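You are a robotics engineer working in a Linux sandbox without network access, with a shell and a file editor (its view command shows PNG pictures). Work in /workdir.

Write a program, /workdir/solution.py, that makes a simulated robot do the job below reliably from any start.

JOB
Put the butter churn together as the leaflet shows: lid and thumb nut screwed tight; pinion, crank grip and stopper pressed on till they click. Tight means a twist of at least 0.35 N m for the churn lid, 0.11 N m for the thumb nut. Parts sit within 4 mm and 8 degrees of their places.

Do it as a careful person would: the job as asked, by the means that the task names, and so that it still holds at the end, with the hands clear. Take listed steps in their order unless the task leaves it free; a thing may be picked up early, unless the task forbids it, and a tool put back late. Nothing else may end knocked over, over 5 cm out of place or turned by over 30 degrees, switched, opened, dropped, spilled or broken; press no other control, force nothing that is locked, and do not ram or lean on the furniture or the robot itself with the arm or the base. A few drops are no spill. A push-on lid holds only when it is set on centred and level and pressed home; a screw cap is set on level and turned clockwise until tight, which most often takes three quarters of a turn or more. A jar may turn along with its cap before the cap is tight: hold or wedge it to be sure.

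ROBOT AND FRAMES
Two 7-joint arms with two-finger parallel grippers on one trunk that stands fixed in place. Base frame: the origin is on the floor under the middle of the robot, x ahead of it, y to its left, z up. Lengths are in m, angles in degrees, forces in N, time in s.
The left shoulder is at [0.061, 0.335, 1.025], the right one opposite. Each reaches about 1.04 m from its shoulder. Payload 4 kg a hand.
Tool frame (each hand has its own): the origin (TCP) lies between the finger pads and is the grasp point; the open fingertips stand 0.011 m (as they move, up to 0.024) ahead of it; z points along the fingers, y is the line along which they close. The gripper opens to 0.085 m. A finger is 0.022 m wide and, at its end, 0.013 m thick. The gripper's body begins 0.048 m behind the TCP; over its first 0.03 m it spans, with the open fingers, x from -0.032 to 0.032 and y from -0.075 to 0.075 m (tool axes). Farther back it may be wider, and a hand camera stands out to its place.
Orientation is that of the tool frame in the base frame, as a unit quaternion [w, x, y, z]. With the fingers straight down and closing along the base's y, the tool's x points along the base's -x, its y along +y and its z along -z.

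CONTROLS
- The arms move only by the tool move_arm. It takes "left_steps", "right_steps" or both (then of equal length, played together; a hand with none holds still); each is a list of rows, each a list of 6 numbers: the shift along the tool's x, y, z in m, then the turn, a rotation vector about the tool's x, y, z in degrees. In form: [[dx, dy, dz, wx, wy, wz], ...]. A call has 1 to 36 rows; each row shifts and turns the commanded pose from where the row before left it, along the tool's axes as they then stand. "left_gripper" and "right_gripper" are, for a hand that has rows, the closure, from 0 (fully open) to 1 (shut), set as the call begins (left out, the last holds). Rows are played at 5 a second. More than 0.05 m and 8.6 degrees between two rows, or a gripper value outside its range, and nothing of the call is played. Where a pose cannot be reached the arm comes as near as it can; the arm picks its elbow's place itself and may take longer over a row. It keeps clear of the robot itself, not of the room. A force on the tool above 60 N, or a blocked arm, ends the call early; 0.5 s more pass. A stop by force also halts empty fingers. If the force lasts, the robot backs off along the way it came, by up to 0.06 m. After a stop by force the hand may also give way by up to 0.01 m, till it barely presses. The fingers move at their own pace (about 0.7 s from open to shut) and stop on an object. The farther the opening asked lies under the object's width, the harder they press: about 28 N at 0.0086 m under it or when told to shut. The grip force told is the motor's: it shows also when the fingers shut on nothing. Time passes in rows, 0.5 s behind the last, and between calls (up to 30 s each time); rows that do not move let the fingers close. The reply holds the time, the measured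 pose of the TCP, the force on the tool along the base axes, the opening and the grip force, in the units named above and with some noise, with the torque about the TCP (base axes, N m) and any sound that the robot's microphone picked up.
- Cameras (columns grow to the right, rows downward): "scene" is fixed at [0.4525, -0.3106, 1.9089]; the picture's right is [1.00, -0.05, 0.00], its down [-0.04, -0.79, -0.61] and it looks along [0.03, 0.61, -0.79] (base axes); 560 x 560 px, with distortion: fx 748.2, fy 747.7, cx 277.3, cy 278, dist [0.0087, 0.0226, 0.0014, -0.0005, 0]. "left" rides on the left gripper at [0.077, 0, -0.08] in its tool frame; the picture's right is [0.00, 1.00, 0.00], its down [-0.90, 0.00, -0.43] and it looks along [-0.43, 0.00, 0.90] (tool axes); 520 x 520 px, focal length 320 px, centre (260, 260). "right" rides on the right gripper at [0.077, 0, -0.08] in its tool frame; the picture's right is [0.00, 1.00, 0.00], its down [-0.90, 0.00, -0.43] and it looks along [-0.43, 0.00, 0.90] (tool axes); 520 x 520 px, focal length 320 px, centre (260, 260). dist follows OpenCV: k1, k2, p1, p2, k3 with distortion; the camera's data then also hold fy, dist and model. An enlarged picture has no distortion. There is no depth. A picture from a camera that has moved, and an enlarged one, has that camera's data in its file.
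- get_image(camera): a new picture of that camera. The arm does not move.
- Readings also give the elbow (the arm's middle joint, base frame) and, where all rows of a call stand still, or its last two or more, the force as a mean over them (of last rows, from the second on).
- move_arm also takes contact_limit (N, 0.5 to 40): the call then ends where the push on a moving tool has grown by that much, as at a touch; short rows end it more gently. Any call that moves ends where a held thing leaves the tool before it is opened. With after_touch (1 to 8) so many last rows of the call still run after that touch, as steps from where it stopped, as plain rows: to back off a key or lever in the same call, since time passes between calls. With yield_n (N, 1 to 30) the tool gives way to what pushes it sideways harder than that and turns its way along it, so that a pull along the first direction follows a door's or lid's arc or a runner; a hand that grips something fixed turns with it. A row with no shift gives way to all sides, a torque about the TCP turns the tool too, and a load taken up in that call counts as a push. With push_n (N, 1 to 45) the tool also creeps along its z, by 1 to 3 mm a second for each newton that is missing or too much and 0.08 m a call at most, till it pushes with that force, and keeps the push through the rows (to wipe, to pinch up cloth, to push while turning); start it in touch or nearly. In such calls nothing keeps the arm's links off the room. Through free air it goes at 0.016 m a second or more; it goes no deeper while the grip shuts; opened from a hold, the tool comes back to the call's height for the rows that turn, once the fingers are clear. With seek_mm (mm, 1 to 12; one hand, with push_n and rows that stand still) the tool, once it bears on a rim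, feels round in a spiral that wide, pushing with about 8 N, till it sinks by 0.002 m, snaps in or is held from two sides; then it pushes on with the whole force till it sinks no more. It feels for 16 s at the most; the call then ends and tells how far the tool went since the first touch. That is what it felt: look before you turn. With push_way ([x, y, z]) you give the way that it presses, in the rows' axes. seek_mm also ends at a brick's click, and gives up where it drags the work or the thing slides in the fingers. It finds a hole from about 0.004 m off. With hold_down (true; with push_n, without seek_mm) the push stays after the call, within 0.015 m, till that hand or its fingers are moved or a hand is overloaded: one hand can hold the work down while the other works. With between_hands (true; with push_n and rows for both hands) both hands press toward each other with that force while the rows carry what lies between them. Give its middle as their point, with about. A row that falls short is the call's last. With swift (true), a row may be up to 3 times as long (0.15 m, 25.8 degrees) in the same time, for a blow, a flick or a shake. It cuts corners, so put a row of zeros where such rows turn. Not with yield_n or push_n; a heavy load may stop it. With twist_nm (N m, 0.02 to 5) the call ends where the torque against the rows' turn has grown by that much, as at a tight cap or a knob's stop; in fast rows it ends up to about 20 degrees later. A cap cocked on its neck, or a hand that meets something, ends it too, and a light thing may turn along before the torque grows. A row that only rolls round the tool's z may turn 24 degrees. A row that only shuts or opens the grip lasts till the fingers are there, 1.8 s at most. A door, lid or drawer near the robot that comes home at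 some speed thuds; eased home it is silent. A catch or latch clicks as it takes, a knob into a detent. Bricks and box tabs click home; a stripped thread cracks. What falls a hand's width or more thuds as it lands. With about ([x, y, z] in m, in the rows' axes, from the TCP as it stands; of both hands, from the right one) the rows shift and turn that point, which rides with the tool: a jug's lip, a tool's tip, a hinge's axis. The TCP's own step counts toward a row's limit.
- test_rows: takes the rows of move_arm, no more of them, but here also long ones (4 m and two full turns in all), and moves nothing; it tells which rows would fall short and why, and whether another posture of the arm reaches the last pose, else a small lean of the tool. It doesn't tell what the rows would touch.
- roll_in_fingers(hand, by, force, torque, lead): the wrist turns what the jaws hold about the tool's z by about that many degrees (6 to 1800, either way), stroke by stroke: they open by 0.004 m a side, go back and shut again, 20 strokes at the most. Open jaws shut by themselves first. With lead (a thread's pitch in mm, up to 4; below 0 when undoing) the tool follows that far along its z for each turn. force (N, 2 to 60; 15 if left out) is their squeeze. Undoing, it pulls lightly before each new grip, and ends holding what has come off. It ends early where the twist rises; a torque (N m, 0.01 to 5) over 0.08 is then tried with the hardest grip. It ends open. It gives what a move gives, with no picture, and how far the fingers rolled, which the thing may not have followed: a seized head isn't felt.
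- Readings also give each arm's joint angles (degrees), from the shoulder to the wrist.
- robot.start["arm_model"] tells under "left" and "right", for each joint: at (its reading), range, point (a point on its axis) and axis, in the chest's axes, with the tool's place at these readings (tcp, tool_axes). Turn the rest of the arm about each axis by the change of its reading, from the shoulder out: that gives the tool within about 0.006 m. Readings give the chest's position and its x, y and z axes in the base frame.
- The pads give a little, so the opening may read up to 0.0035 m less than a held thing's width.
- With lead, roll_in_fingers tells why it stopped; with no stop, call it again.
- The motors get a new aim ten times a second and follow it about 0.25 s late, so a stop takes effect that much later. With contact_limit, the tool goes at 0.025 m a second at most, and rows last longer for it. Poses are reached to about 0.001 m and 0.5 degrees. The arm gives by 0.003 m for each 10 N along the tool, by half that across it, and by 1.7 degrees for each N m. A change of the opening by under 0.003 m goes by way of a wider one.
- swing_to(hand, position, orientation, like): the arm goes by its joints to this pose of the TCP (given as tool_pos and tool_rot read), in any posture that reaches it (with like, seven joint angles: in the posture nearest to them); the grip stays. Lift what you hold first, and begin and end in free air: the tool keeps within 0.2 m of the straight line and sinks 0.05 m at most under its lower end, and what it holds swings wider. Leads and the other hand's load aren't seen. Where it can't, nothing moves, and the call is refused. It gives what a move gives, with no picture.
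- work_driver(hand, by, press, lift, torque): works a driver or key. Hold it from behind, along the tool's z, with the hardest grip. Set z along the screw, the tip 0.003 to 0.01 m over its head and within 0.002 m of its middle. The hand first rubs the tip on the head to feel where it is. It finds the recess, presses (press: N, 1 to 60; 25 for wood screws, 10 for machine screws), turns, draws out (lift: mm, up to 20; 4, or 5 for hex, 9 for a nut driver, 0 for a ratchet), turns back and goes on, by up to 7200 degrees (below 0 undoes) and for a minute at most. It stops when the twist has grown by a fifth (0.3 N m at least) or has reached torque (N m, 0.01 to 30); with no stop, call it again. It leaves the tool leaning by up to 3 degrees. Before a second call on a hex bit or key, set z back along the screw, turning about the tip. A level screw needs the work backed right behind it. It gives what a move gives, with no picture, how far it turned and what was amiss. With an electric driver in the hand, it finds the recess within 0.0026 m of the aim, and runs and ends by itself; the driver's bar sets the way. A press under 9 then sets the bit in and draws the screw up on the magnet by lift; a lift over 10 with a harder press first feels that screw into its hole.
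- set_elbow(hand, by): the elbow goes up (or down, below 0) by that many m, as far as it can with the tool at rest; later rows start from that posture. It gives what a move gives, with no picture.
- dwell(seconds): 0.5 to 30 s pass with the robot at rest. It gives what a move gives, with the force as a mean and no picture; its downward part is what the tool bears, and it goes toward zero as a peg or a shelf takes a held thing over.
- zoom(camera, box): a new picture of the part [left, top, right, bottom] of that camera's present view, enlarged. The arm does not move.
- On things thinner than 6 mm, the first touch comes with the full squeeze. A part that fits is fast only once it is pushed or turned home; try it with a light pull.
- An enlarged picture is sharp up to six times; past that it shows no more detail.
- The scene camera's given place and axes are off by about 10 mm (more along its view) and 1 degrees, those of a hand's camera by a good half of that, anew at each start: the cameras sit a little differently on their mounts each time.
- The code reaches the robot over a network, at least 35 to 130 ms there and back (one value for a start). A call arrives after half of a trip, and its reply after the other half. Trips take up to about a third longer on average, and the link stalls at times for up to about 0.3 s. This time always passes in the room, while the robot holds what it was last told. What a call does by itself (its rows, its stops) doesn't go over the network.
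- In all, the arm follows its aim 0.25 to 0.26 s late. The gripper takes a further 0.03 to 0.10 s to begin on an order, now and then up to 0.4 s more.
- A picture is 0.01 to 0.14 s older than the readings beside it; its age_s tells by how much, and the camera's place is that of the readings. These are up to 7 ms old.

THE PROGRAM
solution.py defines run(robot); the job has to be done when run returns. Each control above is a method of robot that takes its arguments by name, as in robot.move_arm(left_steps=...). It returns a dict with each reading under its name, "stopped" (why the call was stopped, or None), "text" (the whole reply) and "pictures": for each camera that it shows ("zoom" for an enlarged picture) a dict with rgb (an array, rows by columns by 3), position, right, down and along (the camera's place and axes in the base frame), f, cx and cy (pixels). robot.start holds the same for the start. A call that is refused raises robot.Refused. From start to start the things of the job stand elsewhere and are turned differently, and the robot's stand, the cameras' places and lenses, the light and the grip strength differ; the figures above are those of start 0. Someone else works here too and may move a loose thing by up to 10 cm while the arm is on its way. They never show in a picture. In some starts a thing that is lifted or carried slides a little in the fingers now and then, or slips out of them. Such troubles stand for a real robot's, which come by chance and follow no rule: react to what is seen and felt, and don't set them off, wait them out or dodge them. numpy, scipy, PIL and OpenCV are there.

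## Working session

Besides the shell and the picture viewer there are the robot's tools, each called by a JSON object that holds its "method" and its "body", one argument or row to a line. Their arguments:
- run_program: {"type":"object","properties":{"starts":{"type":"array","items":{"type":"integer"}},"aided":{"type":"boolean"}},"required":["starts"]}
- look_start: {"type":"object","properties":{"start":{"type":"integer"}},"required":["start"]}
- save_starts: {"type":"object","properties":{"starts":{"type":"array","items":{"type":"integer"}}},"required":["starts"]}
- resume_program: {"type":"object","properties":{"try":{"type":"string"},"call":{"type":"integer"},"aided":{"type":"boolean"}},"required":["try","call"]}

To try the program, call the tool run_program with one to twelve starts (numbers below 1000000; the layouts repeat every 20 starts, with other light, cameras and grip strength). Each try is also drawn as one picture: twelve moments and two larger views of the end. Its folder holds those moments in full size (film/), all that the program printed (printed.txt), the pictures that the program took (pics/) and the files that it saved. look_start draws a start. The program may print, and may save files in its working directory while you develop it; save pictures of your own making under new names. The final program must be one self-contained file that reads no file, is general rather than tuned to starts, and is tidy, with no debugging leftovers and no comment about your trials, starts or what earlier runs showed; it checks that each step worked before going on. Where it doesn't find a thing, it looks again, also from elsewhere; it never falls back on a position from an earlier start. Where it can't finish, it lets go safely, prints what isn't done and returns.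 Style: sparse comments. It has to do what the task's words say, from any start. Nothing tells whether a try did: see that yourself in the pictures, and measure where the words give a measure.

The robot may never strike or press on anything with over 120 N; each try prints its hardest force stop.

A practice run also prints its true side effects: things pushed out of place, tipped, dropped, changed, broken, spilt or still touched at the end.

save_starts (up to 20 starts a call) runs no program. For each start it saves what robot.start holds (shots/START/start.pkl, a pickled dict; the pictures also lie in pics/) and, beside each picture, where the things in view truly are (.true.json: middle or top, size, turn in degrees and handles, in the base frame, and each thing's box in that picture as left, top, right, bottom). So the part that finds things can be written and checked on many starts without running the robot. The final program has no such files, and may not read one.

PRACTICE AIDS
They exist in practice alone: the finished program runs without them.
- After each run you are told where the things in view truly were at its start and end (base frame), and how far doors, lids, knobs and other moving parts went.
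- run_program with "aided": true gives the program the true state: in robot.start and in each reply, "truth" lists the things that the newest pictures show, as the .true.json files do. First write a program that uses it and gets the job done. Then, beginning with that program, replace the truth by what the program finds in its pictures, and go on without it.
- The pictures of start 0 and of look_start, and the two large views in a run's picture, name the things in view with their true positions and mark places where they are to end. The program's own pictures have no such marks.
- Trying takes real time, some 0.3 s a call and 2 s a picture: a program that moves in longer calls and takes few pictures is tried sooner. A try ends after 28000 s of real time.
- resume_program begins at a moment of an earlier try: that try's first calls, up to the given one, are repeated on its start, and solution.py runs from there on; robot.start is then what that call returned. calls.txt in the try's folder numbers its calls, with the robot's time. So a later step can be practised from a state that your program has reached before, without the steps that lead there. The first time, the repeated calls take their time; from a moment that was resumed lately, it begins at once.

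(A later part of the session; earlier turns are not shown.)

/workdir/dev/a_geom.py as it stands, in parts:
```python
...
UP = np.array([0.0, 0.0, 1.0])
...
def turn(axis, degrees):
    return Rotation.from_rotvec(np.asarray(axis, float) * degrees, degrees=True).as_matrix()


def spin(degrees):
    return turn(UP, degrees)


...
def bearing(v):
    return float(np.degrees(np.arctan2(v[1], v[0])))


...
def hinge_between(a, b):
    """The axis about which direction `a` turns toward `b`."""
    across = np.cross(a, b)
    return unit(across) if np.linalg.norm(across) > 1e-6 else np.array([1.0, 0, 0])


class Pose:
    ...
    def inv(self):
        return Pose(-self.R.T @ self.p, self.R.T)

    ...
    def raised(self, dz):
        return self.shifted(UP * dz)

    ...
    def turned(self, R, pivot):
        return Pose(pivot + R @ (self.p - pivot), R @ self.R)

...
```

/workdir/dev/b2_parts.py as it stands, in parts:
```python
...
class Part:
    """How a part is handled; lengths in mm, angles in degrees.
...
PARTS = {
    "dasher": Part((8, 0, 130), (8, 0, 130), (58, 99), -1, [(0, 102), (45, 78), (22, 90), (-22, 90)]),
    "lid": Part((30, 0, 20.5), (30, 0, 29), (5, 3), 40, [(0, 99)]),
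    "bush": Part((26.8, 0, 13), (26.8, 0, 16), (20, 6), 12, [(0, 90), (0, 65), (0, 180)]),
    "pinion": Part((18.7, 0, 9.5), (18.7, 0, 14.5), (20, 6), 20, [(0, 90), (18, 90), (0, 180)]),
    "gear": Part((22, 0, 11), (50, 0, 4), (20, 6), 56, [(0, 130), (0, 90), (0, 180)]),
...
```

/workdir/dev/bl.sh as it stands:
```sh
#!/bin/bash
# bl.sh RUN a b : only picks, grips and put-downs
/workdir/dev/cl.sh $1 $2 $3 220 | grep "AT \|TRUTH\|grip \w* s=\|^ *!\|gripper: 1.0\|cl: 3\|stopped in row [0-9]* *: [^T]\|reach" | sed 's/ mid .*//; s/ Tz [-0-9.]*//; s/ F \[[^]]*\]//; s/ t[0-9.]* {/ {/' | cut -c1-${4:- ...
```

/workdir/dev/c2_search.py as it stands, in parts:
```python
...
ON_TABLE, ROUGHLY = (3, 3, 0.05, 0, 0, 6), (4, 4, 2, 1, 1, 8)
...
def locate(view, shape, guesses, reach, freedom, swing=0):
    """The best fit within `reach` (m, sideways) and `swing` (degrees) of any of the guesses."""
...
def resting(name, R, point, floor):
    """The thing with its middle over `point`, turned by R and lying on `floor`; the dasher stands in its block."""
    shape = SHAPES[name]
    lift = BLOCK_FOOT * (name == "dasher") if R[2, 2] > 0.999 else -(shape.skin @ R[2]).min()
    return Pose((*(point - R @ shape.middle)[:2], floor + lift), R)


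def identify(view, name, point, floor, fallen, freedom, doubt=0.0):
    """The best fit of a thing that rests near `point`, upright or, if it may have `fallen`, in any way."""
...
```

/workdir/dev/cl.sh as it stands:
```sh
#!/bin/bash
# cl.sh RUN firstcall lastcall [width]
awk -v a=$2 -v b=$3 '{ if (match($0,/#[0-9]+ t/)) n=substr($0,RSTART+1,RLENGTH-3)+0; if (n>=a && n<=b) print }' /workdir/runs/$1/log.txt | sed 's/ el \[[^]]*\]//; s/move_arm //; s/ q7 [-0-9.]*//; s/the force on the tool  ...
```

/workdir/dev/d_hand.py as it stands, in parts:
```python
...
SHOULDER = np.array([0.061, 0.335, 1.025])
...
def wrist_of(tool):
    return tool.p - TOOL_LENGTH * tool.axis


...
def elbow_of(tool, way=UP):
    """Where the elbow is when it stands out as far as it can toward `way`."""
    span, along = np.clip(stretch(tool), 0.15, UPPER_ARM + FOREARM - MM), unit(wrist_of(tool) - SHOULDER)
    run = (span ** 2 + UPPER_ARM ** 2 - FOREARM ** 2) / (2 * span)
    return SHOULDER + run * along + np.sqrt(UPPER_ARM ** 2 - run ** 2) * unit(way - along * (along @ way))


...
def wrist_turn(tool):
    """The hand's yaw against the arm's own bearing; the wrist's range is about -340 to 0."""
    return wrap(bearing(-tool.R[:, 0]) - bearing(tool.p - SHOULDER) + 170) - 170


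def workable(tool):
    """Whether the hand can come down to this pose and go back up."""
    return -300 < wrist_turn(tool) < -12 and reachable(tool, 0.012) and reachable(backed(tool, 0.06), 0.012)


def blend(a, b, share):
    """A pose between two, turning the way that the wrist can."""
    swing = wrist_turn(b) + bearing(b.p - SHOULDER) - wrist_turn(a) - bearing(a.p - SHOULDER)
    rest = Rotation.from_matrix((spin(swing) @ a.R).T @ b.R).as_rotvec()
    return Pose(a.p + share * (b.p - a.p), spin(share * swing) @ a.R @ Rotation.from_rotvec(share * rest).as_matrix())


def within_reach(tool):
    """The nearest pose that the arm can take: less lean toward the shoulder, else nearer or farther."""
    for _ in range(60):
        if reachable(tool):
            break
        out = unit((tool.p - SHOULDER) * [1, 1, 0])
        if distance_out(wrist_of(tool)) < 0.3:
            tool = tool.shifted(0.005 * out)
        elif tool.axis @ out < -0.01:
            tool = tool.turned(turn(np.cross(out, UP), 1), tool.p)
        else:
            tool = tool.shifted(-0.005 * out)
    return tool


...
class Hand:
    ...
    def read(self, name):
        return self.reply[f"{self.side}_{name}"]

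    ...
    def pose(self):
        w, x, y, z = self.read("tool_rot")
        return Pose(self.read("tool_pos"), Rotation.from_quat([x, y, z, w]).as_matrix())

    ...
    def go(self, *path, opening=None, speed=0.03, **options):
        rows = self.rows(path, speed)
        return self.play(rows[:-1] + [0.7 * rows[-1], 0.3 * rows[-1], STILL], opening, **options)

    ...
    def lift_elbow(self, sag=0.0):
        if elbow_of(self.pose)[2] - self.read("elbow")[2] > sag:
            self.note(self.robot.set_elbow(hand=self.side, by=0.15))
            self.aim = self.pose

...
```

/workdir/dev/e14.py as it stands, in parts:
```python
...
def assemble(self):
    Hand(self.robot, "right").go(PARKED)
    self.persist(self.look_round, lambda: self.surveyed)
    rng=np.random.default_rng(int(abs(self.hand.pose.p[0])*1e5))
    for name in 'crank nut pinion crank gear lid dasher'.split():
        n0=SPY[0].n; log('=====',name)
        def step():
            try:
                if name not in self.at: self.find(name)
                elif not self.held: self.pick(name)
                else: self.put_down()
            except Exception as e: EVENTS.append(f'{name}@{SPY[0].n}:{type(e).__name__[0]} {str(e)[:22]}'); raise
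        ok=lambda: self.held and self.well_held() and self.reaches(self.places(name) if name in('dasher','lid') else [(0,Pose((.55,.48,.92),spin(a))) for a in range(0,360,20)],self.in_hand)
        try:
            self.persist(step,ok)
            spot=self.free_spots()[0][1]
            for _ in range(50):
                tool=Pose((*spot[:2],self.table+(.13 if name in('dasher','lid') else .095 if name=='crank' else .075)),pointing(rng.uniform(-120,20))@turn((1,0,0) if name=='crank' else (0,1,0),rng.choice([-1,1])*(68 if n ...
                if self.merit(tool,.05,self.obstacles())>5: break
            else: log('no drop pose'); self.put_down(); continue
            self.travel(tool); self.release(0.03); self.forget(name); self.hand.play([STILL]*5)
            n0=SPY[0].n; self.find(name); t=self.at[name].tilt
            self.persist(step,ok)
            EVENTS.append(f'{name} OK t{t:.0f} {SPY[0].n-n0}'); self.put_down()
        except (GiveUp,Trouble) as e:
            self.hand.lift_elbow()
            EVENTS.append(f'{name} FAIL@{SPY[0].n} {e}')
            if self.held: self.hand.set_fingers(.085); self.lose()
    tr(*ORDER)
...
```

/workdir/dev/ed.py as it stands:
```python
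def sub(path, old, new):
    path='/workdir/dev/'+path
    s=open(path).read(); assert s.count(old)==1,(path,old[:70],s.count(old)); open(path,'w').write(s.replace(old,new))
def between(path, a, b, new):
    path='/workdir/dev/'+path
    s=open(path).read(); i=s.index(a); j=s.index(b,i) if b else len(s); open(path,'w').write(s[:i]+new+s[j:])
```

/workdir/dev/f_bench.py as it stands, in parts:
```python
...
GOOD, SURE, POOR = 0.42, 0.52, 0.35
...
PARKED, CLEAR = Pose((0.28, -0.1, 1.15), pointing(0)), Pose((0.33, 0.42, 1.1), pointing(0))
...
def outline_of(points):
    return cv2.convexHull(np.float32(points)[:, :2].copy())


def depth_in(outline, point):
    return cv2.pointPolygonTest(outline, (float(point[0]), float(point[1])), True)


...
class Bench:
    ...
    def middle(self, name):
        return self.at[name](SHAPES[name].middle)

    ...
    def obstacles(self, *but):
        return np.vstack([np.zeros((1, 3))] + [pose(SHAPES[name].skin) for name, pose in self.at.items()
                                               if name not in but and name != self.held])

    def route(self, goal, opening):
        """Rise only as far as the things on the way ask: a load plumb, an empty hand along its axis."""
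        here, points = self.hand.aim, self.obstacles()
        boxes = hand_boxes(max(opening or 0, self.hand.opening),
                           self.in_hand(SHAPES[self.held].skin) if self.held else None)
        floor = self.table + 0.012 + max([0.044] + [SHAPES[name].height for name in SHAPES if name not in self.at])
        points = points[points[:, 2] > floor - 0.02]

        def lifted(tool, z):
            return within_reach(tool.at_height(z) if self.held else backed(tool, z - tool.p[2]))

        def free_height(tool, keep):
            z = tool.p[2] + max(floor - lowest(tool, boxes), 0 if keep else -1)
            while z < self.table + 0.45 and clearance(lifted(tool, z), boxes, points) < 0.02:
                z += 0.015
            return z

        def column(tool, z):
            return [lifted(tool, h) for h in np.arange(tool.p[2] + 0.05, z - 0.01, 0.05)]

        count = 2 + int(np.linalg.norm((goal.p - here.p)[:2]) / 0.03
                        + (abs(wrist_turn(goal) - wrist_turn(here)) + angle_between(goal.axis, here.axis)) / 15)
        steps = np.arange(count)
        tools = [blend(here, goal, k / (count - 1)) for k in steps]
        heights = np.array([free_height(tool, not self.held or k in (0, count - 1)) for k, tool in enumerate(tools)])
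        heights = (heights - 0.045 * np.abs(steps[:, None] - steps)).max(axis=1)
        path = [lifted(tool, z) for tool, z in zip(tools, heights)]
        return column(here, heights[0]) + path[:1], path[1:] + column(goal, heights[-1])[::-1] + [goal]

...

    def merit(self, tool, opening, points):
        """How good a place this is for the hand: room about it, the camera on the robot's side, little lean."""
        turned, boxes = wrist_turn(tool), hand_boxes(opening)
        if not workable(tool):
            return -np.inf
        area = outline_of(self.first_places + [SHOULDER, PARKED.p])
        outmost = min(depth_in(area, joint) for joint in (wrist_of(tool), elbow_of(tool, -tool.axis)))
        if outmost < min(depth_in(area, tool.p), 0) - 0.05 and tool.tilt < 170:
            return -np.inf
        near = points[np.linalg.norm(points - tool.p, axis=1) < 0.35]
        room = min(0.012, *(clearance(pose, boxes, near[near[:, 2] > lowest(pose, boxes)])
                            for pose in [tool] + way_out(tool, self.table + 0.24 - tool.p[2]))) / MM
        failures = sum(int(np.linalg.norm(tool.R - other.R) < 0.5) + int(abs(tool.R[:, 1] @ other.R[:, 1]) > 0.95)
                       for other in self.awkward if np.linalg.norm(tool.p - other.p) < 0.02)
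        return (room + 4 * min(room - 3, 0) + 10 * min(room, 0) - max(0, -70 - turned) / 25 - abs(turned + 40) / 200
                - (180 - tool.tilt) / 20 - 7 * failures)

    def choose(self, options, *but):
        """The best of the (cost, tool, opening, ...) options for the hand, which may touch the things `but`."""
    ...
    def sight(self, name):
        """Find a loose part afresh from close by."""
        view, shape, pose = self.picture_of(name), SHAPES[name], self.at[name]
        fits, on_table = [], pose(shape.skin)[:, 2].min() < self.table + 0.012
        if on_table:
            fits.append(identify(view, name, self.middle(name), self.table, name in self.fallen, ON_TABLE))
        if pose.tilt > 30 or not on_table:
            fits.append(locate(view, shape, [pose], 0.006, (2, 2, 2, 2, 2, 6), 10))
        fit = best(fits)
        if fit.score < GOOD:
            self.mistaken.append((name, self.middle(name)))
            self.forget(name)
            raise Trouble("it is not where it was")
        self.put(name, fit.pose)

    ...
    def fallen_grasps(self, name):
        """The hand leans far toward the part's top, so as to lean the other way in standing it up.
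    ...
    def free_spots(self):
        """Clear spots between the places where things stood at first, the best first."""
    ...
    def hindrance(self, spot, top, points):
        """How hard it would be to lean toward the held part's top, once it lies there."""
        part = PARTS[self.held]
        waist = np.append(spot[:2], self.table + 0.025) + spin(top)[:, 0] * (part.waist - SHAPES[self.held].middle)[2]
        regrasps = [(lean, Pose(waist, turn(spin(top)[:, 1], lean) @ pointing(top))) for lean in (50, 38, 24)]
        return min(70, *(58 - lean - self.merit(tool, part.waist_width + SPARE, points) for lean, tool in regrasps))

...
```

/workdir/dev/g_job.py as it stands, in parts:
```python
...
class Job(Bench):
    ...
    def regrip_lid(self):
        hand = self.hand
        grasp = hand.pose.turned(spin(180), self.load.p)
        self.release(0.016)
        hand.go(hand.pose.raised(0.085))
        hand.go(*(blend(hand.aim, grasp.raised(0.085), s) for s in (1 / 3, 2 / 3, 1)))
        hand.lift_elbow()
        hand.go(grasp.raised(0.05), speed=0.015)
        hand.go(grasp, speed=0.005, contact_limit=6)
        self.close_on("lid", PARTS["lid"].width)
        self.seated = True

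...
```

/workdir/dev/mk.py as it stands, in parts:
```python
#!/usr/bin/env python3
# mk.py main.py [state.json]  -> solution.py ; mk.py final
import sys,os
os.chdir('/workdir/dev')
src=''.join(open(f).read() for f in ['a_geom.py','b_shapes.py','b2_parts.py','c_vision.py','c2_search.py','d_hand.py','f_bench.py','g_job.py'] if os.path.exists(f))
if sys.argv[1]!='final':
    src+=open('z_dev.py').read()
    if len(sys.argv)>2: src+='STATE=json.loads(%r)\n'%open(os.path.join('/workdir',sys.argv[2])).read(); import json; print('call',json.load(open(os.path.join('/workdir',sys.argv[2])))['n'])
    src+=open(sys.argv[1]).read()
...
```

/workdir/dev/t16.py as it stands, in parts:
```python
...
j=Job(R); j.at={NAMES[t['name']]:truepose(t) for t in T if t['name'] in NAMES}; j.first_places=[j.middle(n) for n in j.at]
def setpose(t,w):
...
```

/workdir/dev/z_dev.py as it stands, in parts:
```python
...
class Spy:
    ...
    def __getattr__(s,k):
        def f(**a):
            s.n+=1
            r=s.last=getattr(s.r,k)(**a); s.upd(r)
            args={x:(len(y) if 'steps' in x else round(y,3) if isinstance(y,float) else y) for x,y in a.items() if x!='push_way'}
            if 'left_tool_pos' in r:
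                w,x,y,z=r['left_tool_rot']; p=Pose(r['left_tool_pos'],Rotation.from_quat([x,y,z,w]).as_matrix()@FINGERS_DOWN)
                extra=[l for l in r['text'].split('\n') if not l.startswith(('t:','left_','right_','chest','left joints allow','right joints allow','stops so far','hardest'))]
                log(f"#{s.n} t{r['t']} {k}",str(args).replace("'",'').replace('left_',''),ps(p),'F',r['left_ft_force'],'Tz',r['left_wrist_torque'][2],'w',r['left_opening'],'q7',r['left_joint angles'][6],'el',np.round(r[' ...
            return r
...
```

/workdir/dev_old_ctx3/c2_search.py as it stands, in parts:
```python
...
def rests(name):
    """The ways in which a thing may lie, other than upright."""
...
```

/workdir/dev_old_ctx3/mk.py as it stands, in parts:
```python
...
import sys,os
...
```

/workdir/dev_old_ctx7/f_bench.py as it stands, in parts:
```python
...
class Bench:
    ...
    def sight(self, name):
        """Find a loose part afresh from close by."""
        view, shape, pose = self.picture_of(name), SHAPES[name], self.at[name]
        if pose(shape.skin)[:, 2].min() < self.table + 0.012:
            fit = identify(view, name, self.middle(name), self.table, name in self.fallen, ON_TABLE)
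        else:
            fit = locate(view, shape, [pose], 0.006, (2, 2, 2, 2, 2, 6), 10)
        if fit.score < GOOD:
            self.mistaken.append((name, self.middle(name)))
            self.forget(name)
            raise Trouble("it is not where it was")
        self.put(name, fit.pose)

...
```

View /workdir/v/a.png

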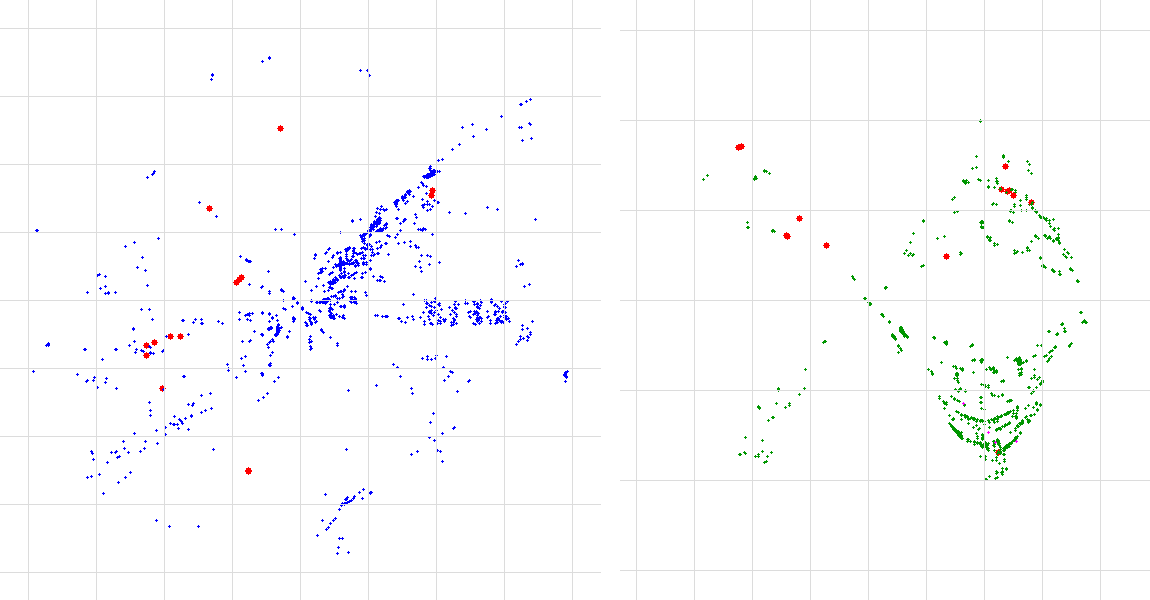

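```bash
cd /workdir; python3 - <<'E'
exec(open('/workdir/dev/ed.py').read())
between('d_hand.py','def blend(a, b, share):','def within_reach','''def plumb(tool):
    return tool.turned(turn(hinge_between(tool.axis, -UP), 180 - tool.tilt), tool.p)


def swing_between(a, b):
    return wrist_turn(b) + bearing(b.p - SHOULDER) - wrist_turn(a) - bearing(a.p - SHOULDER)


def glide(a, b):
    """Poses after `a` up to `b`, turning the way that the wrist can."""
    swing = swing_between(a, b)
    rest = Rotation.from_matrix((spin(swing) @ a.R).T @ b.R).as_rotvec(degrees=True)
    count = 1 + int(np.linalg.norm((b.p - a.p)[:2]) / 0.03 + (abs(swing) + np.linalg.norm(rest)) / 15)
    return [Pose(a.p + share * (b.p - a.p), spin(share * swing) @ a.R @ turn(rest, share))
            for share in np.linspace(0, 1, count + 1)[1:]]


''')
between('f_bench.py','        count = 2 + int(','        heights = (heights','''        stops = [here, goal]
        if min(here.tilt, goal.tilt) < 155 and abs(swing_between(here, goal)) > 40:
            stops = [here, plumb(here), plumb(goal), goal]
        tools = [here] + [tool for a, b in zip(stops, stops[1:]) for tool in glide(a, b)]
        steps = np.arange(len(tools))
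        heights = np.array([free_height(tool, not self.held or k in (0, steps[-1])) for k, tool in enumerate(tools)])
''')
sub('g_job.py','hand.go(*(blend(hand.aim, grasp.raised(0.085), s) for s in (1 / 3, 2 / 3, 1)))','hand.go(*glide(hand.aim, grasp.raised(0.085)))')
sub('d_hand.py','if elbow_of(self.pose)[2] - self.read("elbow")[2] > sag:','if self.pose.tilt > 170 and elbow_of(self.pose)[2] - self.read("elbow")[2] > sag:')
between('f_bench.py','        if not workable(tool):\n            return -np.inf\n        area','        near = points[','''        if not workable(tool) or tool.tilt < 170 and self.sticks_out(tool):
            return -np.inf
''')
sub('f_bench.py','    def merit(self','''    def sticks_out(self, tool):
        """Whether a leaning hand would put wrist or elbow near the other hand, or outside the space known to be free."""
        area, elbow = outline_of(self.first_places + [SHOULDER, PARKED.p]), elbow_of(tool, -tool.axis)
        return (min(depth_in(area, elbow), depth_in(area, wrist_of(tool))) < min(depth_in(area, tool.p), 0) - 0.05
                or np.linalg.norm((elbow - PARKED.p)[:2]) < 0.2)

    def merit(self''')
between('f_bench.py','        fits, on_table = [],','        if fit.score < GOOD:\n            self.mistaken','''        fit = locate(view, shape, [pose], 0.006, (2, 2, 2, 2, 2, 6), 10)
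        if pose(shape.skin)[:, 2].min() < self.table + 0.012:
            afresh = identify(view, name, self.middle(name), self.table, name in self.fallen, ON_TABLE)
            if pose.tilt < 30 or fit.score < max(afresh.score - 0.08, GOOD):
                fit = afresh
''')
E
grep -n "blend" dev/[a-g]*_*.py; timeout 500 python3 dev/t16.py 3 crank nut grip gear dasher
```

```text
dev/final_029.py:726:def blend(a, b, share):
dev/final_029.py:963:        tools = [blend(here, goal, k / (count - 1)) for k in steps]
dev/final_029.py:1439:        hand.go(*(blend(hand.aim, grasp.raised(0.085), s) for s in (1 / 3, 2 / 3, 1)))
crank 0/0: s8 (0) | 90/0: s74>t24 s8 (1) | 90/90: s90>t32 s8 (1) | 90/180: s58>t20 s8 (1) | 90/270: s66>t28 s8 (1)
nut 0/0: s0 (0) | 90/0: s54>t16 s0 (2) | 90/90: s82>t90 s50>t12 s0 (2) | 90/180: s62>t16d6 s0 (1) | 90/270: s66>t16d15 s0 (1) | 180/0: s140>t108 s58>t16 s0 (2)
grip 0/0: s0 (0) | 84/0: s76>t84 s40>t0 s0 (3) | 84/90: s52>t4 s0 (1) | 84/180: s40>t0 s0 (1) | 84/270: s72>t84 s40>t0 s0 (2) | 180/0: s148>t102 s60>t8 s0 (3)
gear 0/0: s0 (0) | 130/0: s86>t44 s0 (2) | 130/90: s122>t130 s82>t40 s0 (3) | 130/180: s122>t130 s82>t40 s0 (2) | 130/270: s110>t130 s82>t40 s0 (2) | 180/0: s132>t130 s82>t40 s0 (2)
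dasher 0/0: s0 (0) | 102/0: s122!-287>t102 s70>t102 s94>t102 s78>t102 s82>t102 LOOP (3) | 102/90: s98!-329>t102 s70>t102 s94>t102 s78>t102 s82>t102 LOOP (4) | 102/180: s90>t102 s70>t102 s94>t102 s78>t102 s82>t102 LOOP (3) | 102/270: s70>t102 s94>t102 s82>t102 s82>t102 s78>t102 LOOP (4)
```

```bash
cd /workdir; mv dev/final_029.py dev_old_ctx7/; for d in runs/02[0-7]*; do [ -f $d/log.txt ] && echo "${d#runs/} $(grep -h EVENTS $d/log.txt | cut -c8-260) | $(grep -o 'TRUTH [a-z ]* \[[^]]*\] [-0-9.]* tilt [0-9]*' $d/log.txt | awk '$NF>20 {print $2,$3,$NF}' | sort -u | tr '\n' ';')"; done | cut -c1-300
```

```text
020_start0  | 
020_start1  | 
020_start3  | 
020_start4  | shaft bush 65;
020_start5  | 
020_start6  | 
021_start11  | 
021_start13  | 
021_start14  | 
021_start15  | 
021_start16  | 
021_start7  | 
021_start8  | 
021_start9  | 
022_start2 dasher@62:T it does not go on dasher@72:T it does not go on dasher@84:T it does not go on bush@156:T it does not go on bush@163:T it has slid in the fingers bush@183:T it does not go on bush@199:T it does not go on bush@206:T it has slid in the fingers  | 
023_start2  | 
024_start10 bush@138:T the fingers missed it bush@142:T it is not where it was grip@259:G the arm cannot get there | 
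024_start13 dasher@74:L it left the fingers dasher@103:T it is nowhere to be seen dasher@136:T it is nowhere to be seen dasher@167:T it is nowhere to be seen dasher@194:T it is nowhere to be seen dasher@222:T it is nowhere to be seen dasher@250:T it is nowhere to b | 
024_start17  | 
024_start2  | 
024_start4 gear@184:T it did not stay on its seat grip@255:T the fingers missed it grip@259:T it is not where it was grip@288:T it is nowhere to be seen grip@313:T it is nowhere to be seen grip@338:T it is nowhere to be seen grip@359:T it is nowhere to be seen gri | crank grip 84;
024_start6 stopper@275:T it does not click stopper@287:T it does not click stopper@301:T it does not click stopper@313:T it does not click stopper@325:T it does not click stopper@337:T it does not click stopper@349:T it does not click stopper@361:T it does not cli | 
025_start0  | 
025_start10 gear@198:L it left the fingers | 
025_start13 bush@146:T it does not go on | 
025_start17 lid@115:L it left the fingers | 
025_start4  | 
025_start6 bush@142:T it does not go on bush@152:T it does not go on | 
026_start1 bush@153:T it does not go on bush@163:T it does not go on bush@173:T it does not go on | 
026_start3 bush@138:T it does not go on bush@148:T it does not go on | 
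026_start5  | 
026_start7  | 
026_start8 dasher@53:L the fingers are empty | 
026_start9 bush@150:T it does not go on bush@160:T it does not go on bush@170:T it does not go on | 
027_start11  | 
027_start12 bush@170:T it does not go on nut@250:T the fingers missed it nut@253:T it is not where it was stopper@348:T it does not click | 
027_start14 grip@297:T it does not go on | 
027_start15  | 
027_start16  | 
027_start18 lid@82:T it does not go on lid@87:T it has slid in the fingers nut@224:T it has slid in the fingers nut@257:G the nut binds on its thread | 
027_start19  | 
```

```bash
cd /workdir; cat > dev/t26.py <<'E'
exec(open('/workdir/dev/t16.py').read().split('for n in sys.argv')[0])
n='dasher'; part=PARTS[n]
j.at[n]=resting(n,spin(180)@part.rests[0],np.array([.42,.47,0]),.74)
g,o=j.choose(j.fallen_grasps(n),n); setpose(g,.008); j.held=n; j.in_hand=g.inv()@j.at[n]
P=j.obstacles()
for c,s in j.free_spots():
    print(round(c),s[:2],[int(j.hindrance(s,t,P)) for t in range(0,360,15)])
for k,v in j.at.items(): print(k,j.middle(k)[:2],end='; ')
E
python3 dev/t26.py 3
```

```text
0 [0.356 0.574] [70, 70, 70, 70, 70, 70, 70, 70, 70, 70, 70, 70, 70, 70, 70, 70, 70, 70, 23, 52, 70, 70, 70, 70]
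5 [0.616 0.374] [70, 70, 70, 70, 70, 70, 70, 70, 70, 70, 70, 70, 70, 70, 32, 30, 64, 70, 28, 23, 70, 70, 70, 70]
7 [0.456 0.354] [70, 70, 70, 70, 70, 70, 70, 70, 70, 39, 70, 70, 70, 70, 70, 26, 25, 24, 33, 42, 23, 15, 31, 42]
7 [0.656 0.294] [70, 70, 70, 70, 70, 70, 70, 43, 34, 34, 29, 70, 70, 23, 70, 70, 47, 70, 70, 70, 70, 70, 70, 70]
8 [0.556 0.614] [70, 70, 70, 70, 70, 70, 70, 70, 70, 70, 70, 70, 70, 70, 70, 70, 70, 70, 70, 70, 70, 70, 70, 70]
9 [0.656 0.474] [70, 70, 70, 70, 70, 70, 70, 56, 70, 70, 70, 70, 70, 70, 70, 70, 70, 70, 70, 70, 70, 70, 70, 70]
9 [0.476 0.614] [70, 70, 70, 70, 70, 70, 70, 70, 70, 70, 70, 70, 70, 70, 70, 70, 70, 70, 70, 70, 70, 70, 70, 70]
9 [0.416 0.714] [70, 70, 70, 70, 70, 70, 70, 70, 70, 70, 70, 70, 70, 70, 70, 70, 70, 21, 70, 70, 70, 40, 19, 31]
jar [0.5194 0.4799]; dasher [0.42 0.47]; bush [0.323 0.487]; gear [0.276 0.625]; crank [0.583 0.3  ]; lid [0.716 0.381]; pinion [0.402 0.657]; nut [0.517 0.287]; grip [0.617 0.214]; stopper [0.472  0.7521]; block [0.504 0.675]; 
```

```bash
cd /workdir; python3 - <<'E'
exec(open('/workdir/dev/ed.py').read())
sub('b2_parts.py','Part((8, 0, 130), (8, 0, 130), (58, 99)','Part((8, 0, 130), (8, 0, 140), (62, 99)')
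sub('z_dev.py',"'q7',r['left_joint angles'][6],","'q7',r['left_joint angles'][6],*(['Q5',r['left_joint angles'][4]] if abs(r['left_joint angles'][4])>90 else []),")
s=open('/workdir/dev/e14.py').read()
s=s.replace("'crank nut pinion crank gear lid dasher'","'crank nut pinion stopper gear grip bush'").replace("68 if name=='crank' else 62","62 if name=='crank' else 58").replace("self.table+(.13 if name in('dasher','lid') else .095 if name=='crank' else .075)","self.table+(.13 if name in('dasher','lid') else .085 if name=='crank' else .075)").replace('range(50)','range(200)')
open('/workdir/dev/e14.py','w').write(s)
E
dev/mk.py e14.py; rm -rf runs/030*/pics runs/031*/pics
```

```text
(no output)
```

{"method": "run_program", "body": {
  "starts": [20,22,23,25,26],
  "aided": true
}}

```text
start 20: the program ran to its end; ended at 676 s after 396 calls; force stops 0; side effects: none; picture: runs/032_start20/film.png
truly, at the start (base frame, m): churn jar middle [0.559, 0.545, 0.802], turned -41.0 degrees; churn dasher middle [0.431, 0.673, 0.829], turned 10.0 degrees; shaft bush middle [0.323, 0.51, 0.75], turned 50.0 degrees; drive gear middle [0.275, 0.688, 0.752], turned 51.0 degrees; churn crank middle [0.519, 0.332, 0.756], turned -53.0 degrees; churn lid middle [0.679, 0.374, 0.782], turned -22.0 degrees; pinion gear middle [0.406, 0.561, 0.75], turned 73.0 degrees; thumb nut middle [0.602, 0.255, 0.751], turned 55.0 degrees; crank grip middle [0.802, 0.265, 0.762], turned 57.0 degrees; stopper middle [0.377, 0.773, 0.754], turned 35.0 degrees; dasher block middle [0.431, 0.673, 0.754], turned 10.0 degrees; churn leaflet middle [0.736, 0.722, 0.873], turned -66.0 degrees
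truly, at the end (base frame, m): churn jar middle [0.559, 0.545, 0.802], turned -41.0 degrees; churn dasher middle [0.431, 0.673, 0.829], turned 10.0 degrees; shaft bush middle [0.475, 0.437, 0.75], turned 92.0 degrees; drive gear middle [0.275, 0.69, 0.752], turned -38.0 degrees; churn crank middle [0.535, 0.357, 0.756], turned -40.0 degrees; churn lid middle [0.679, 0.374, 0.782], turned -22.0 degrees; pinion gear middle [0.395, 0.557, 0.75], turned 80.0 degrees; thumb nut middle [0.415, 0.476, 0.751], turned 76.0 degrees; crank grip middle [0.616, 0.255, 0.762], turned 101.0 degrees; stopper middle [0.334, 0.597, 0.754], turned 143.0 degrees; dasher block middle [0.431, 0.673, 0.754], turned 10.0 degrees
The churn is put together.
nut OK t90 26; pinion OK t179 59; stopper OK t90 37; gear OK t0 26; grip OK t85 45; bush@364:T it is not where it was; bush OK t179 52

start 22: the program ran to its end; ended at 1009 s after 608 calls; force stops 0; side effects: none; picture: runs/032_start22/film.png
truly, at the start (base frame, m): churn jar middle [0.532, 0.497, 0.802], turned -62.0 degrees; churn dasher middle [0.475, 0.669, 0.829], turned 35.0 degrees; shaft bush middle [0.375, 0.423, 0.75], turned 69.0 degrees; drive gear middle [0.305, 0.639, 0.752], turned 49.0 degrees; churn crank middle [0.527, 0.314, 0.756], turned -18.0 degrees; churn lid middle [0.735, 0.368, 0.782], turned -18.0 degrees; pinion gear middle [0.352, 0.524, 0.75], turned 44.0 degrees; thumb nut middle [0.601, 0.357, 0.751], turned 57.0 degrees; crank grip middle [0.585, 0.256, 0.762], turned 69.0 degrees; stopper middle [0.274, 0.698, 0.754], turned 52.0 degrees; dasher block middle [0.475, 0.669, 0.754], turned 35.0 degrees; churn leaflet middle [0.826, 0.625, 0.873], turned -35.0 degrees
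truly, at the end (base frame, m): churn jar middle [0.532, 0.497, 0.802], turned -62.0 degrees; churn dasher middle [0.475, 0.669, 0.829], turned 35.0 degrees; shaft bush middle [0.413, 0.475, 0.75], turned 145.0 degrees; drive gear middle [0.293, 0.676, 0.752], turned -22.0 degrees; churn crank middle [0.514, 0.316, 0.756], turned -44.0 degrees; churn lid middle [0.735, 0.368, 0.782], turned -18.0 degrees; pinion gear middle [0.393, 0.536, 0.75], turned 130.0 degrees; thumb nut middle [0.614, 0.336, 0.751], turned 123.0 degrees; crank grip middle [0.593, 0.274, 0.762], turned 100.0 degrees; stopper middle [0.374, 0.595, 0.754], turned 27.0 degrees
The churn is put together.
nut FAIL@281 it cannot be grasped squarely; pinion@339:L the fingers are empty; pinion@340:L it left the fingers; pinion OK t90 97; stopper@430:L it left the fingers; stopper OK t179 69; gear OK t0 33; grip OK t84 22; bush OK t65 34

start 23: the program ran to its end; ended at 610 s after 314 calls; force stops 0; side effects: none; picture: runs/032_start23/film.png
truly, at the start (base frame, m): churn jar middle [0.5, 0.498, 0.802], turned -43.0 degrees; churn dasher middle [0.504, 0.675, 0.829], turned 28.0 degrees; shaft bush middle [0.323, 0.487, 0.75], turned 31.0 degrees; drive gear middle [0.276, 0.625, 0.752], turned 40.0 degrees; churn crank middle [0.583, 0.3, 0.756], turned -61.0 degrees; churn lid middle [0.716, 0.381, 0.782], turned -35.0 degrees; pinion gear middle [0.402, 0.657, 0.75], turned 23.0 degrees; thumb nut middle [0.517, 0.287, 0.751], turned 30.0 degrees; crank grip middle [0.617, 0.214, 0.762], turned 52.0 degrees; stopper middle [0.472, 0.752, 0.754], turned 75.0 degrees; dasher block middle [0.504, 0.675, 0.754], turned 28.0 degrees; churn leaflet middle [0.806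, 0.634, 0.873], turned -41.0 degrees
truly, at the end (base frame, m): churn jar middle [0.5, 0.498, 0.802], turned -43.0 degrees; churn dasher middle [0.504, 0.675, 0.829], turned 28.0 degrees; shaft bush middle [0.584, 0.301, 0.75], turned 20.0 degrees; drive gear middle [0.296, 0.636, 0.752], turned -54.0 degrees; churn crank middle [0.605, 0.341, 0.756], turned -13.0 degrees; churn lid middle [0.716, 0.381, 0.782], turned -35.0 degrees; pinion gear middle [0.395, 0.637, 0.75], turned -26.0 degrees; thumb nut middle [0.429, 0.62, 0.751], turned 101.0 degrees; crank grip middle [0.616, 0.234, 0.762], turned -113.0 degrees; stopper middle [0.497, 0.336, 0.754], turned 53.0 degrees
The churn is put together.
nut OK t180 48; pinion OK t90 34; gear OK t0 22; grip OK t85 25; bush@269:T the fingers met someth; bush@274:T the fingers met someth; bush@279:T the fingers met someth; bush OK t65 48

start 25: the program ran to its end; ended at 651 s after 346 calls; force stops 0; side effects: none; picture: runs/032_start25/film.png
truly, at the start (base frame, m): churn jar middle [0.577, 0.522, 0.802], turned -26.0 degrees; churn dasher middle [0.409, 0.611, 0.829], turned 72.0 degrees; shaft bush middle [0.459, 0.426, 0.75], turned 28.0 degrees; drive gear middle [0.305, 0.648, 0.752], turned 33.0 degrees; churn crank middle [0.539, 0.301, 0.756], turned -50.0 degrees; churn lid middle [0.683, 0.368, 0.782], turned -27.0 degrees; pinion gear middle [0.349, 0.521, 0.75], turned 49.0 degrees; thumb nut middle [0.61, 0.241, 0.751], turned 29.0 degrees; crank grip middle [0.82, 0.335, 0.762], turned 49.0 degrees; stopper middle [0.328, 0.719, 0.754], turned 75.0 degrees; dasher block middle [0.409, 0.611, 0.754], turned 72.0 degrees; churn leaflet middle [0.697, 0.76, 0.873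], turned -47.0 degrees
truly, at the end (base frame, m): churn jar middle [0.577, 0.522, 0.802], turned -26.0 degrees; churn dasher middle [0.409, 0.611, 0.829], turned 72.0 degrees; shaft bush middle [0.485, 0.421, 0.75], turned 86.0 degrees; drive gear middle [0.328, 0.719, 0.752], turned -40.0 degrees; churn crank middle [0.545, 0.34, 0.756], turned -39.0 degrees; churn lid middle [0.683, 0.368, 0.782], turned -27.0 degrees; pinion gear middle [0.625, 0.301, 0.75], turned -60.0 degrees; thumb nut middle [0.61, 0.241, 0.751], turned -73.0 degrees; crank grip middle [0.446, 0.501, 0.762], turned 62.0 degrees; stopper middle [0.584, 0.381, 0.754], turned 80.0 degrees; dasher block middle [0.409, 0.611, 0.754], turned 72.0 degrees
The churn is put together.
nut OK t180 36; pinion OK t90 35; stopper OK t90 34; gear OK t0 11; grip OK t85 21; bush OK t179 38

start 26: the program ran to its end; ended at 669 s after 359 calls; force stops 0; side effects: none; picture: runs/032_start26/film.png
truly, at the start (base frame, m): churn jar middle [0.5, 0.509, 0.802], turned -45.0 degrees; churn dasher middle [0.527, 0.688, 0.829], turned 25.0 degrees; shaft bush middle [0.421, 0.4, 0.75], turned 36.0 degrees; drive gear middle [0.394, 0.639, 0.752], turned 78.0 degrees; churn crank middle [0.58, 0.294, 0.756], turned -39.0 degrees; churn lid middle [0.708, 0.418, 0.782], turned -22.0 degrees; pinion gear middle [0.326, 0.54, 0.75], turned 72.0 degrees; thumb nut middle [0.527, 0.251, 0.751], turned 47.0 degrees; crank grip middle [0.785, 0.32, 0.762], turned 28.0 degrees; stopper middle [0.337, 0.677, 0.754], turned 66.0 degrees; dasher block middle [0.527, 0.688, 0.754], turned 25.0 degrees; churn leaflet middle [0.744, 0.755, 0.873], turned -38.0 degrees
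truly, at the end (base frame, m): churn jar middle [0.5, 0.509, 0.802], turned -45.0 degrees; churn dasher middle [0.527, 0.688, 0.829], turned 25.0 degrees; shaft bush middle [0.367, 0.572, 0.75], turned -159.0 degrees; drive gear middle [0.366, 0.653, 0.752], turned 32.0 degrees; churn crank middle [0.586, 0.333, 0.756], turned -30.0 degrees; churn lid middle [0.708, 0.418, 0.782], turned -22.0 degrees; pinion gear middle [0.487, 0.333, 0.75], turned -71.0 degrees; thumb nut middle [0.527, 0.253, 0.751], turned -92.0 degrees; crank grip middle [0.667, 0.332, 0.762], turned 33.0 degrees; stopper middle [0.605, 0.374, 0.754], turned -72.0 degrees
The churn is put together.
nut OK t90 30; pinion OK t91 23; stopper OK t90 37; gear OK t0 16; grip OK t85 69; bush OK t65 22
```

```bash
cd /workdir; grep -c "leant\|blocked\|would meet" runs/032*/log.txt; grep -c Q5 runs/032*/log.txt; grep -h Q5 runs/032*/log.txt | sed 's/ F \[[^]]*\] Tz [-0-9.]*//' | cut -c1-170 | head -12; dev/bl.sh 032_start22 55 150 | grep -v "^ *AT" | head -36
```

```text
runs/032_start20/log.txt:0
runs/032_start22/log.txt:0
runs/032_start23/log.txt:0
runs/032_start25/log.txt:0
runs/032_start26/log.txt:0
runs/032_start20/log.txt:4
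runs/032_start22/log.txt:0
runs/032_start23/log.txt:2
runs/032_start25/log.txt:4
runs/032_start26/log.txt:0
 #360 t610.7 move_arm {steps: 11, contact_limit: 3} (464.8,442.1,768.9 yaw -29.9 tilt 32.6) w 0.0258 q7 -12.8 Q5 -100.9 el [0.25, 0.54, 1.34] stopped in row 11 (left hand
 #361 t611.7 move_arm {steps: 1, gripper: 0.461} (464.8,442.1,768.9 yaw -29.9 tilt 32.6) w 0.0456 q7 -12.8 Q5 -100.9 el [0.25, 0.54, 1.34]
 #383 t653.0 move_arm {steps: 11, contact_limit: 3} (469.8,436.4,771.1 yaw 1.0 tilt 20.5) w 0.0268 q7 -54.5 Q5 -109.4 el [0.31, 0.36, 1.36] stopped in row 11 (left hand):
 #384 t654.0 move_arm {steps: 1, gripper: 0.449} (469.8,436.4,771.1 yaw 1.0 tilt 20.5) w 0.0467 q7 -54.5 Q5 -109.4 el [0.31, 0.36, 1.36]
 #76 t131.3 move_arm {steps: 11, contact_limit: 6} (356.2,481.3,768.6 yaw -15.1 tilt 16.0) w 0.0504 q7 -28.9 Q5 -97.5 el [0.21, 0.51, 1.37]
 #77 t132.5 move_arm {steps: 1, gripper: 1.0} (356.2,481.4,768.8 yaw -15.1 tilt 16.0) w 0.0275 q7 -29.0 Q5 -97.5 el [0.21, 0.51, 1.37]
 #327 t610.6 move_arm {steps: 3, contact_limit: 6} (465.3,424.1,803.7 yaw -24.7 tilt 27.8) w 0.0488 q7 -35.1 Q5 -93.2 el [0.24, 0.47, 1.38]
 #328 t613.4 move_arm {steps: 11, contact_limit: 6} (482.7,416.7,767.7 yaw -24.7 tilt 27.8) w 0.0488 q7 -18.9 Q5 -111.1 el [0.29, 0.47, 1.35]
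 #329 t614.5 move_arm {steps: 1, gripper: 1.0} (482.6,416.6,767.9 yaw -24.5 tilt 28.0) w 0.0271 q7 -19.4 Q5 -110.4 el [0.29, 0.47, 1.35]
 #330 t616.1 move_arm {steps: 5} (482.5,417.2,797.6 yaw -24.3 tilt 28.0) w 0.0271 q7 -34.8 Q5 -95.4 el [0.25, 0.48, 1.37]
 #57 {11, cl: 3} (505.9,323.5,767.5 yaw -43.9 tilt 8.1) w 0.0139 stopped in row 11 : TOUCH
 TRUTH thumb nut [0.601, 0.357, 0.751] 57.0 tilt 0 [0.74, 0.762]
 #64 {1, gripper: 1.0} (603.4,356.9,774.5 yaw -19.7 tilt 8.0) w 0.0267
 grip nut s=0.82 skew 8.5 (1.7,0.7,-34.6 yaw 16.6 tilt 8.5) False
 #68 {11, cl: 3} (614.2,333.0,774.5 yaw -44.0 tilt 8.5) w 0.0267 stopped in row 11 : TOUCH
 TRUTH thumb nut [0.613, 0.335, 0.751] 32.0 tilt 0 [0.74, 0.762]
 #75 {1, gripper: 1.0} (609.1,335.9,775.2 yaw -20.0 tilt 8.0) w 0.027
 grip nut s=0.83 skew 7.9 (-1.8,0.7,-36.0 yaw 22.0 tilt 7.9) False
 #79 {11, cl: 3} (610.4,336.3,775.4 yaw -15.4 tilt 8.0) w 0.027
 TRUTH thumb nut [0.614, 0.335, 0.751] 36.0 tilt 0 [0.74, 0.762]
 #86 {1, gripper: 1.0} (610.1,336.9,774.9 yaw -20.2 tilt 7.9) w 0.0275
 grip nut s=0.79 skew 7.8 (-1.4,0.7,-35.6 yaw 27.0 tilt 7.8) False
 #90 {11, cl: 3} (610.1,337.2,775.3 yaw -15.7 tilt 7.8) w 0.0275
 TRUTH thumb nut [0.614, 0.336, 0.751] 41.0 tilt 0 [0.74, 0.762]
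 #97 {1, gripper: 1.0} (610.7,338.0,775.0 yaw -19.7 tilt 7.8) w 0.0275
 grip nut s=0.79 skew 7.6 (-1.3,0.7,-35.5 yaw 30.9 tilt 7.6) False
 #101 {11, cl: 3} (610.0,336.2,774.6 yaw -14.7 tilt 7.6) w 0.0275 stopped in row 11 : TOUCH
 TRUTH thumb nut [0.614, 0.335, 0.751] 46.0 tilt 0 [0.74, 0.762]
 #109 {1, gripper: 1.0} (611.3,336.1,775.2 yaw -20.2 tilt 7.9) w 0.027
 grip nut s=0.81 skew 7.8 (-2.9,0.7,-35.6 yaw 36.2 tilt 7.8) False
 #113 {11, cl: 3} (611.3,335.3,775.3 yaw -15.3 tilt 7.9) w 0.027 stopped in row 11 : TOUCH
 TRUTH thumb nut [0.614, 0.335, 0.751] 51.0 tilt 0 [0.74, 0.762]
 #120 {1, gripper: 1.0} (609.9,336.1,774.5 yaw -20.1 tilt 7.8) w 0.0272
 grip nut s=0.78 skew 7.7 (-1.1,0.7,-35.2 yaw 10.8 tilt 7.7) False
 #124 {11, cl: 3} (610.1,335.4,774.5 yaw -15.2 tilt 7.8) w 0.0268
 TRUTH thumb nut [0.615, 0.334, 0.751] 58.0 tilt 0 [0.74, 0.762]
 #131 {1, gripper: 1.0} (609.6,336.9,773.6 yaw -20.0 tilt 8.1) w 0.027
 grip nut s=0.83 skew 7.8 (0.2,0.6,-34.4 yaw 17.4 tilt 7.8) False
 #135 {11, cl: 3} (607.7,337.3,773.8 yaw -17.8 tilt 7.8) w 0.027 stopped in row 11 : TOUCH
 TRUTH thumb nut [0.613, 0.336, 0.751] 59.0 tilt 0 [0.74, 0.762]
 #142 {1, gripper: 1.0} (608.1,337.3,774.4 yaw -20.0 tilt 8.0) w 0.0266
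 grip nut s=0.87 skew 7.7 (-0.4,0.8,-35.0 yaw 18.9 tilt 7.7) False
 #146 {11, cl: 3} (609.8,336.7,774.4 yaw -13.8 tilt 7.9) w 0.0266
 TRUTH thumb nut [0.615, 0.336, 0.751] 65.0 tilt 0 [0.74, 0.762]
```

```bash
cd /workdir; dev/mk.py e0.py; rm -rf runs/032*/pics
```

```text
(no output)
```

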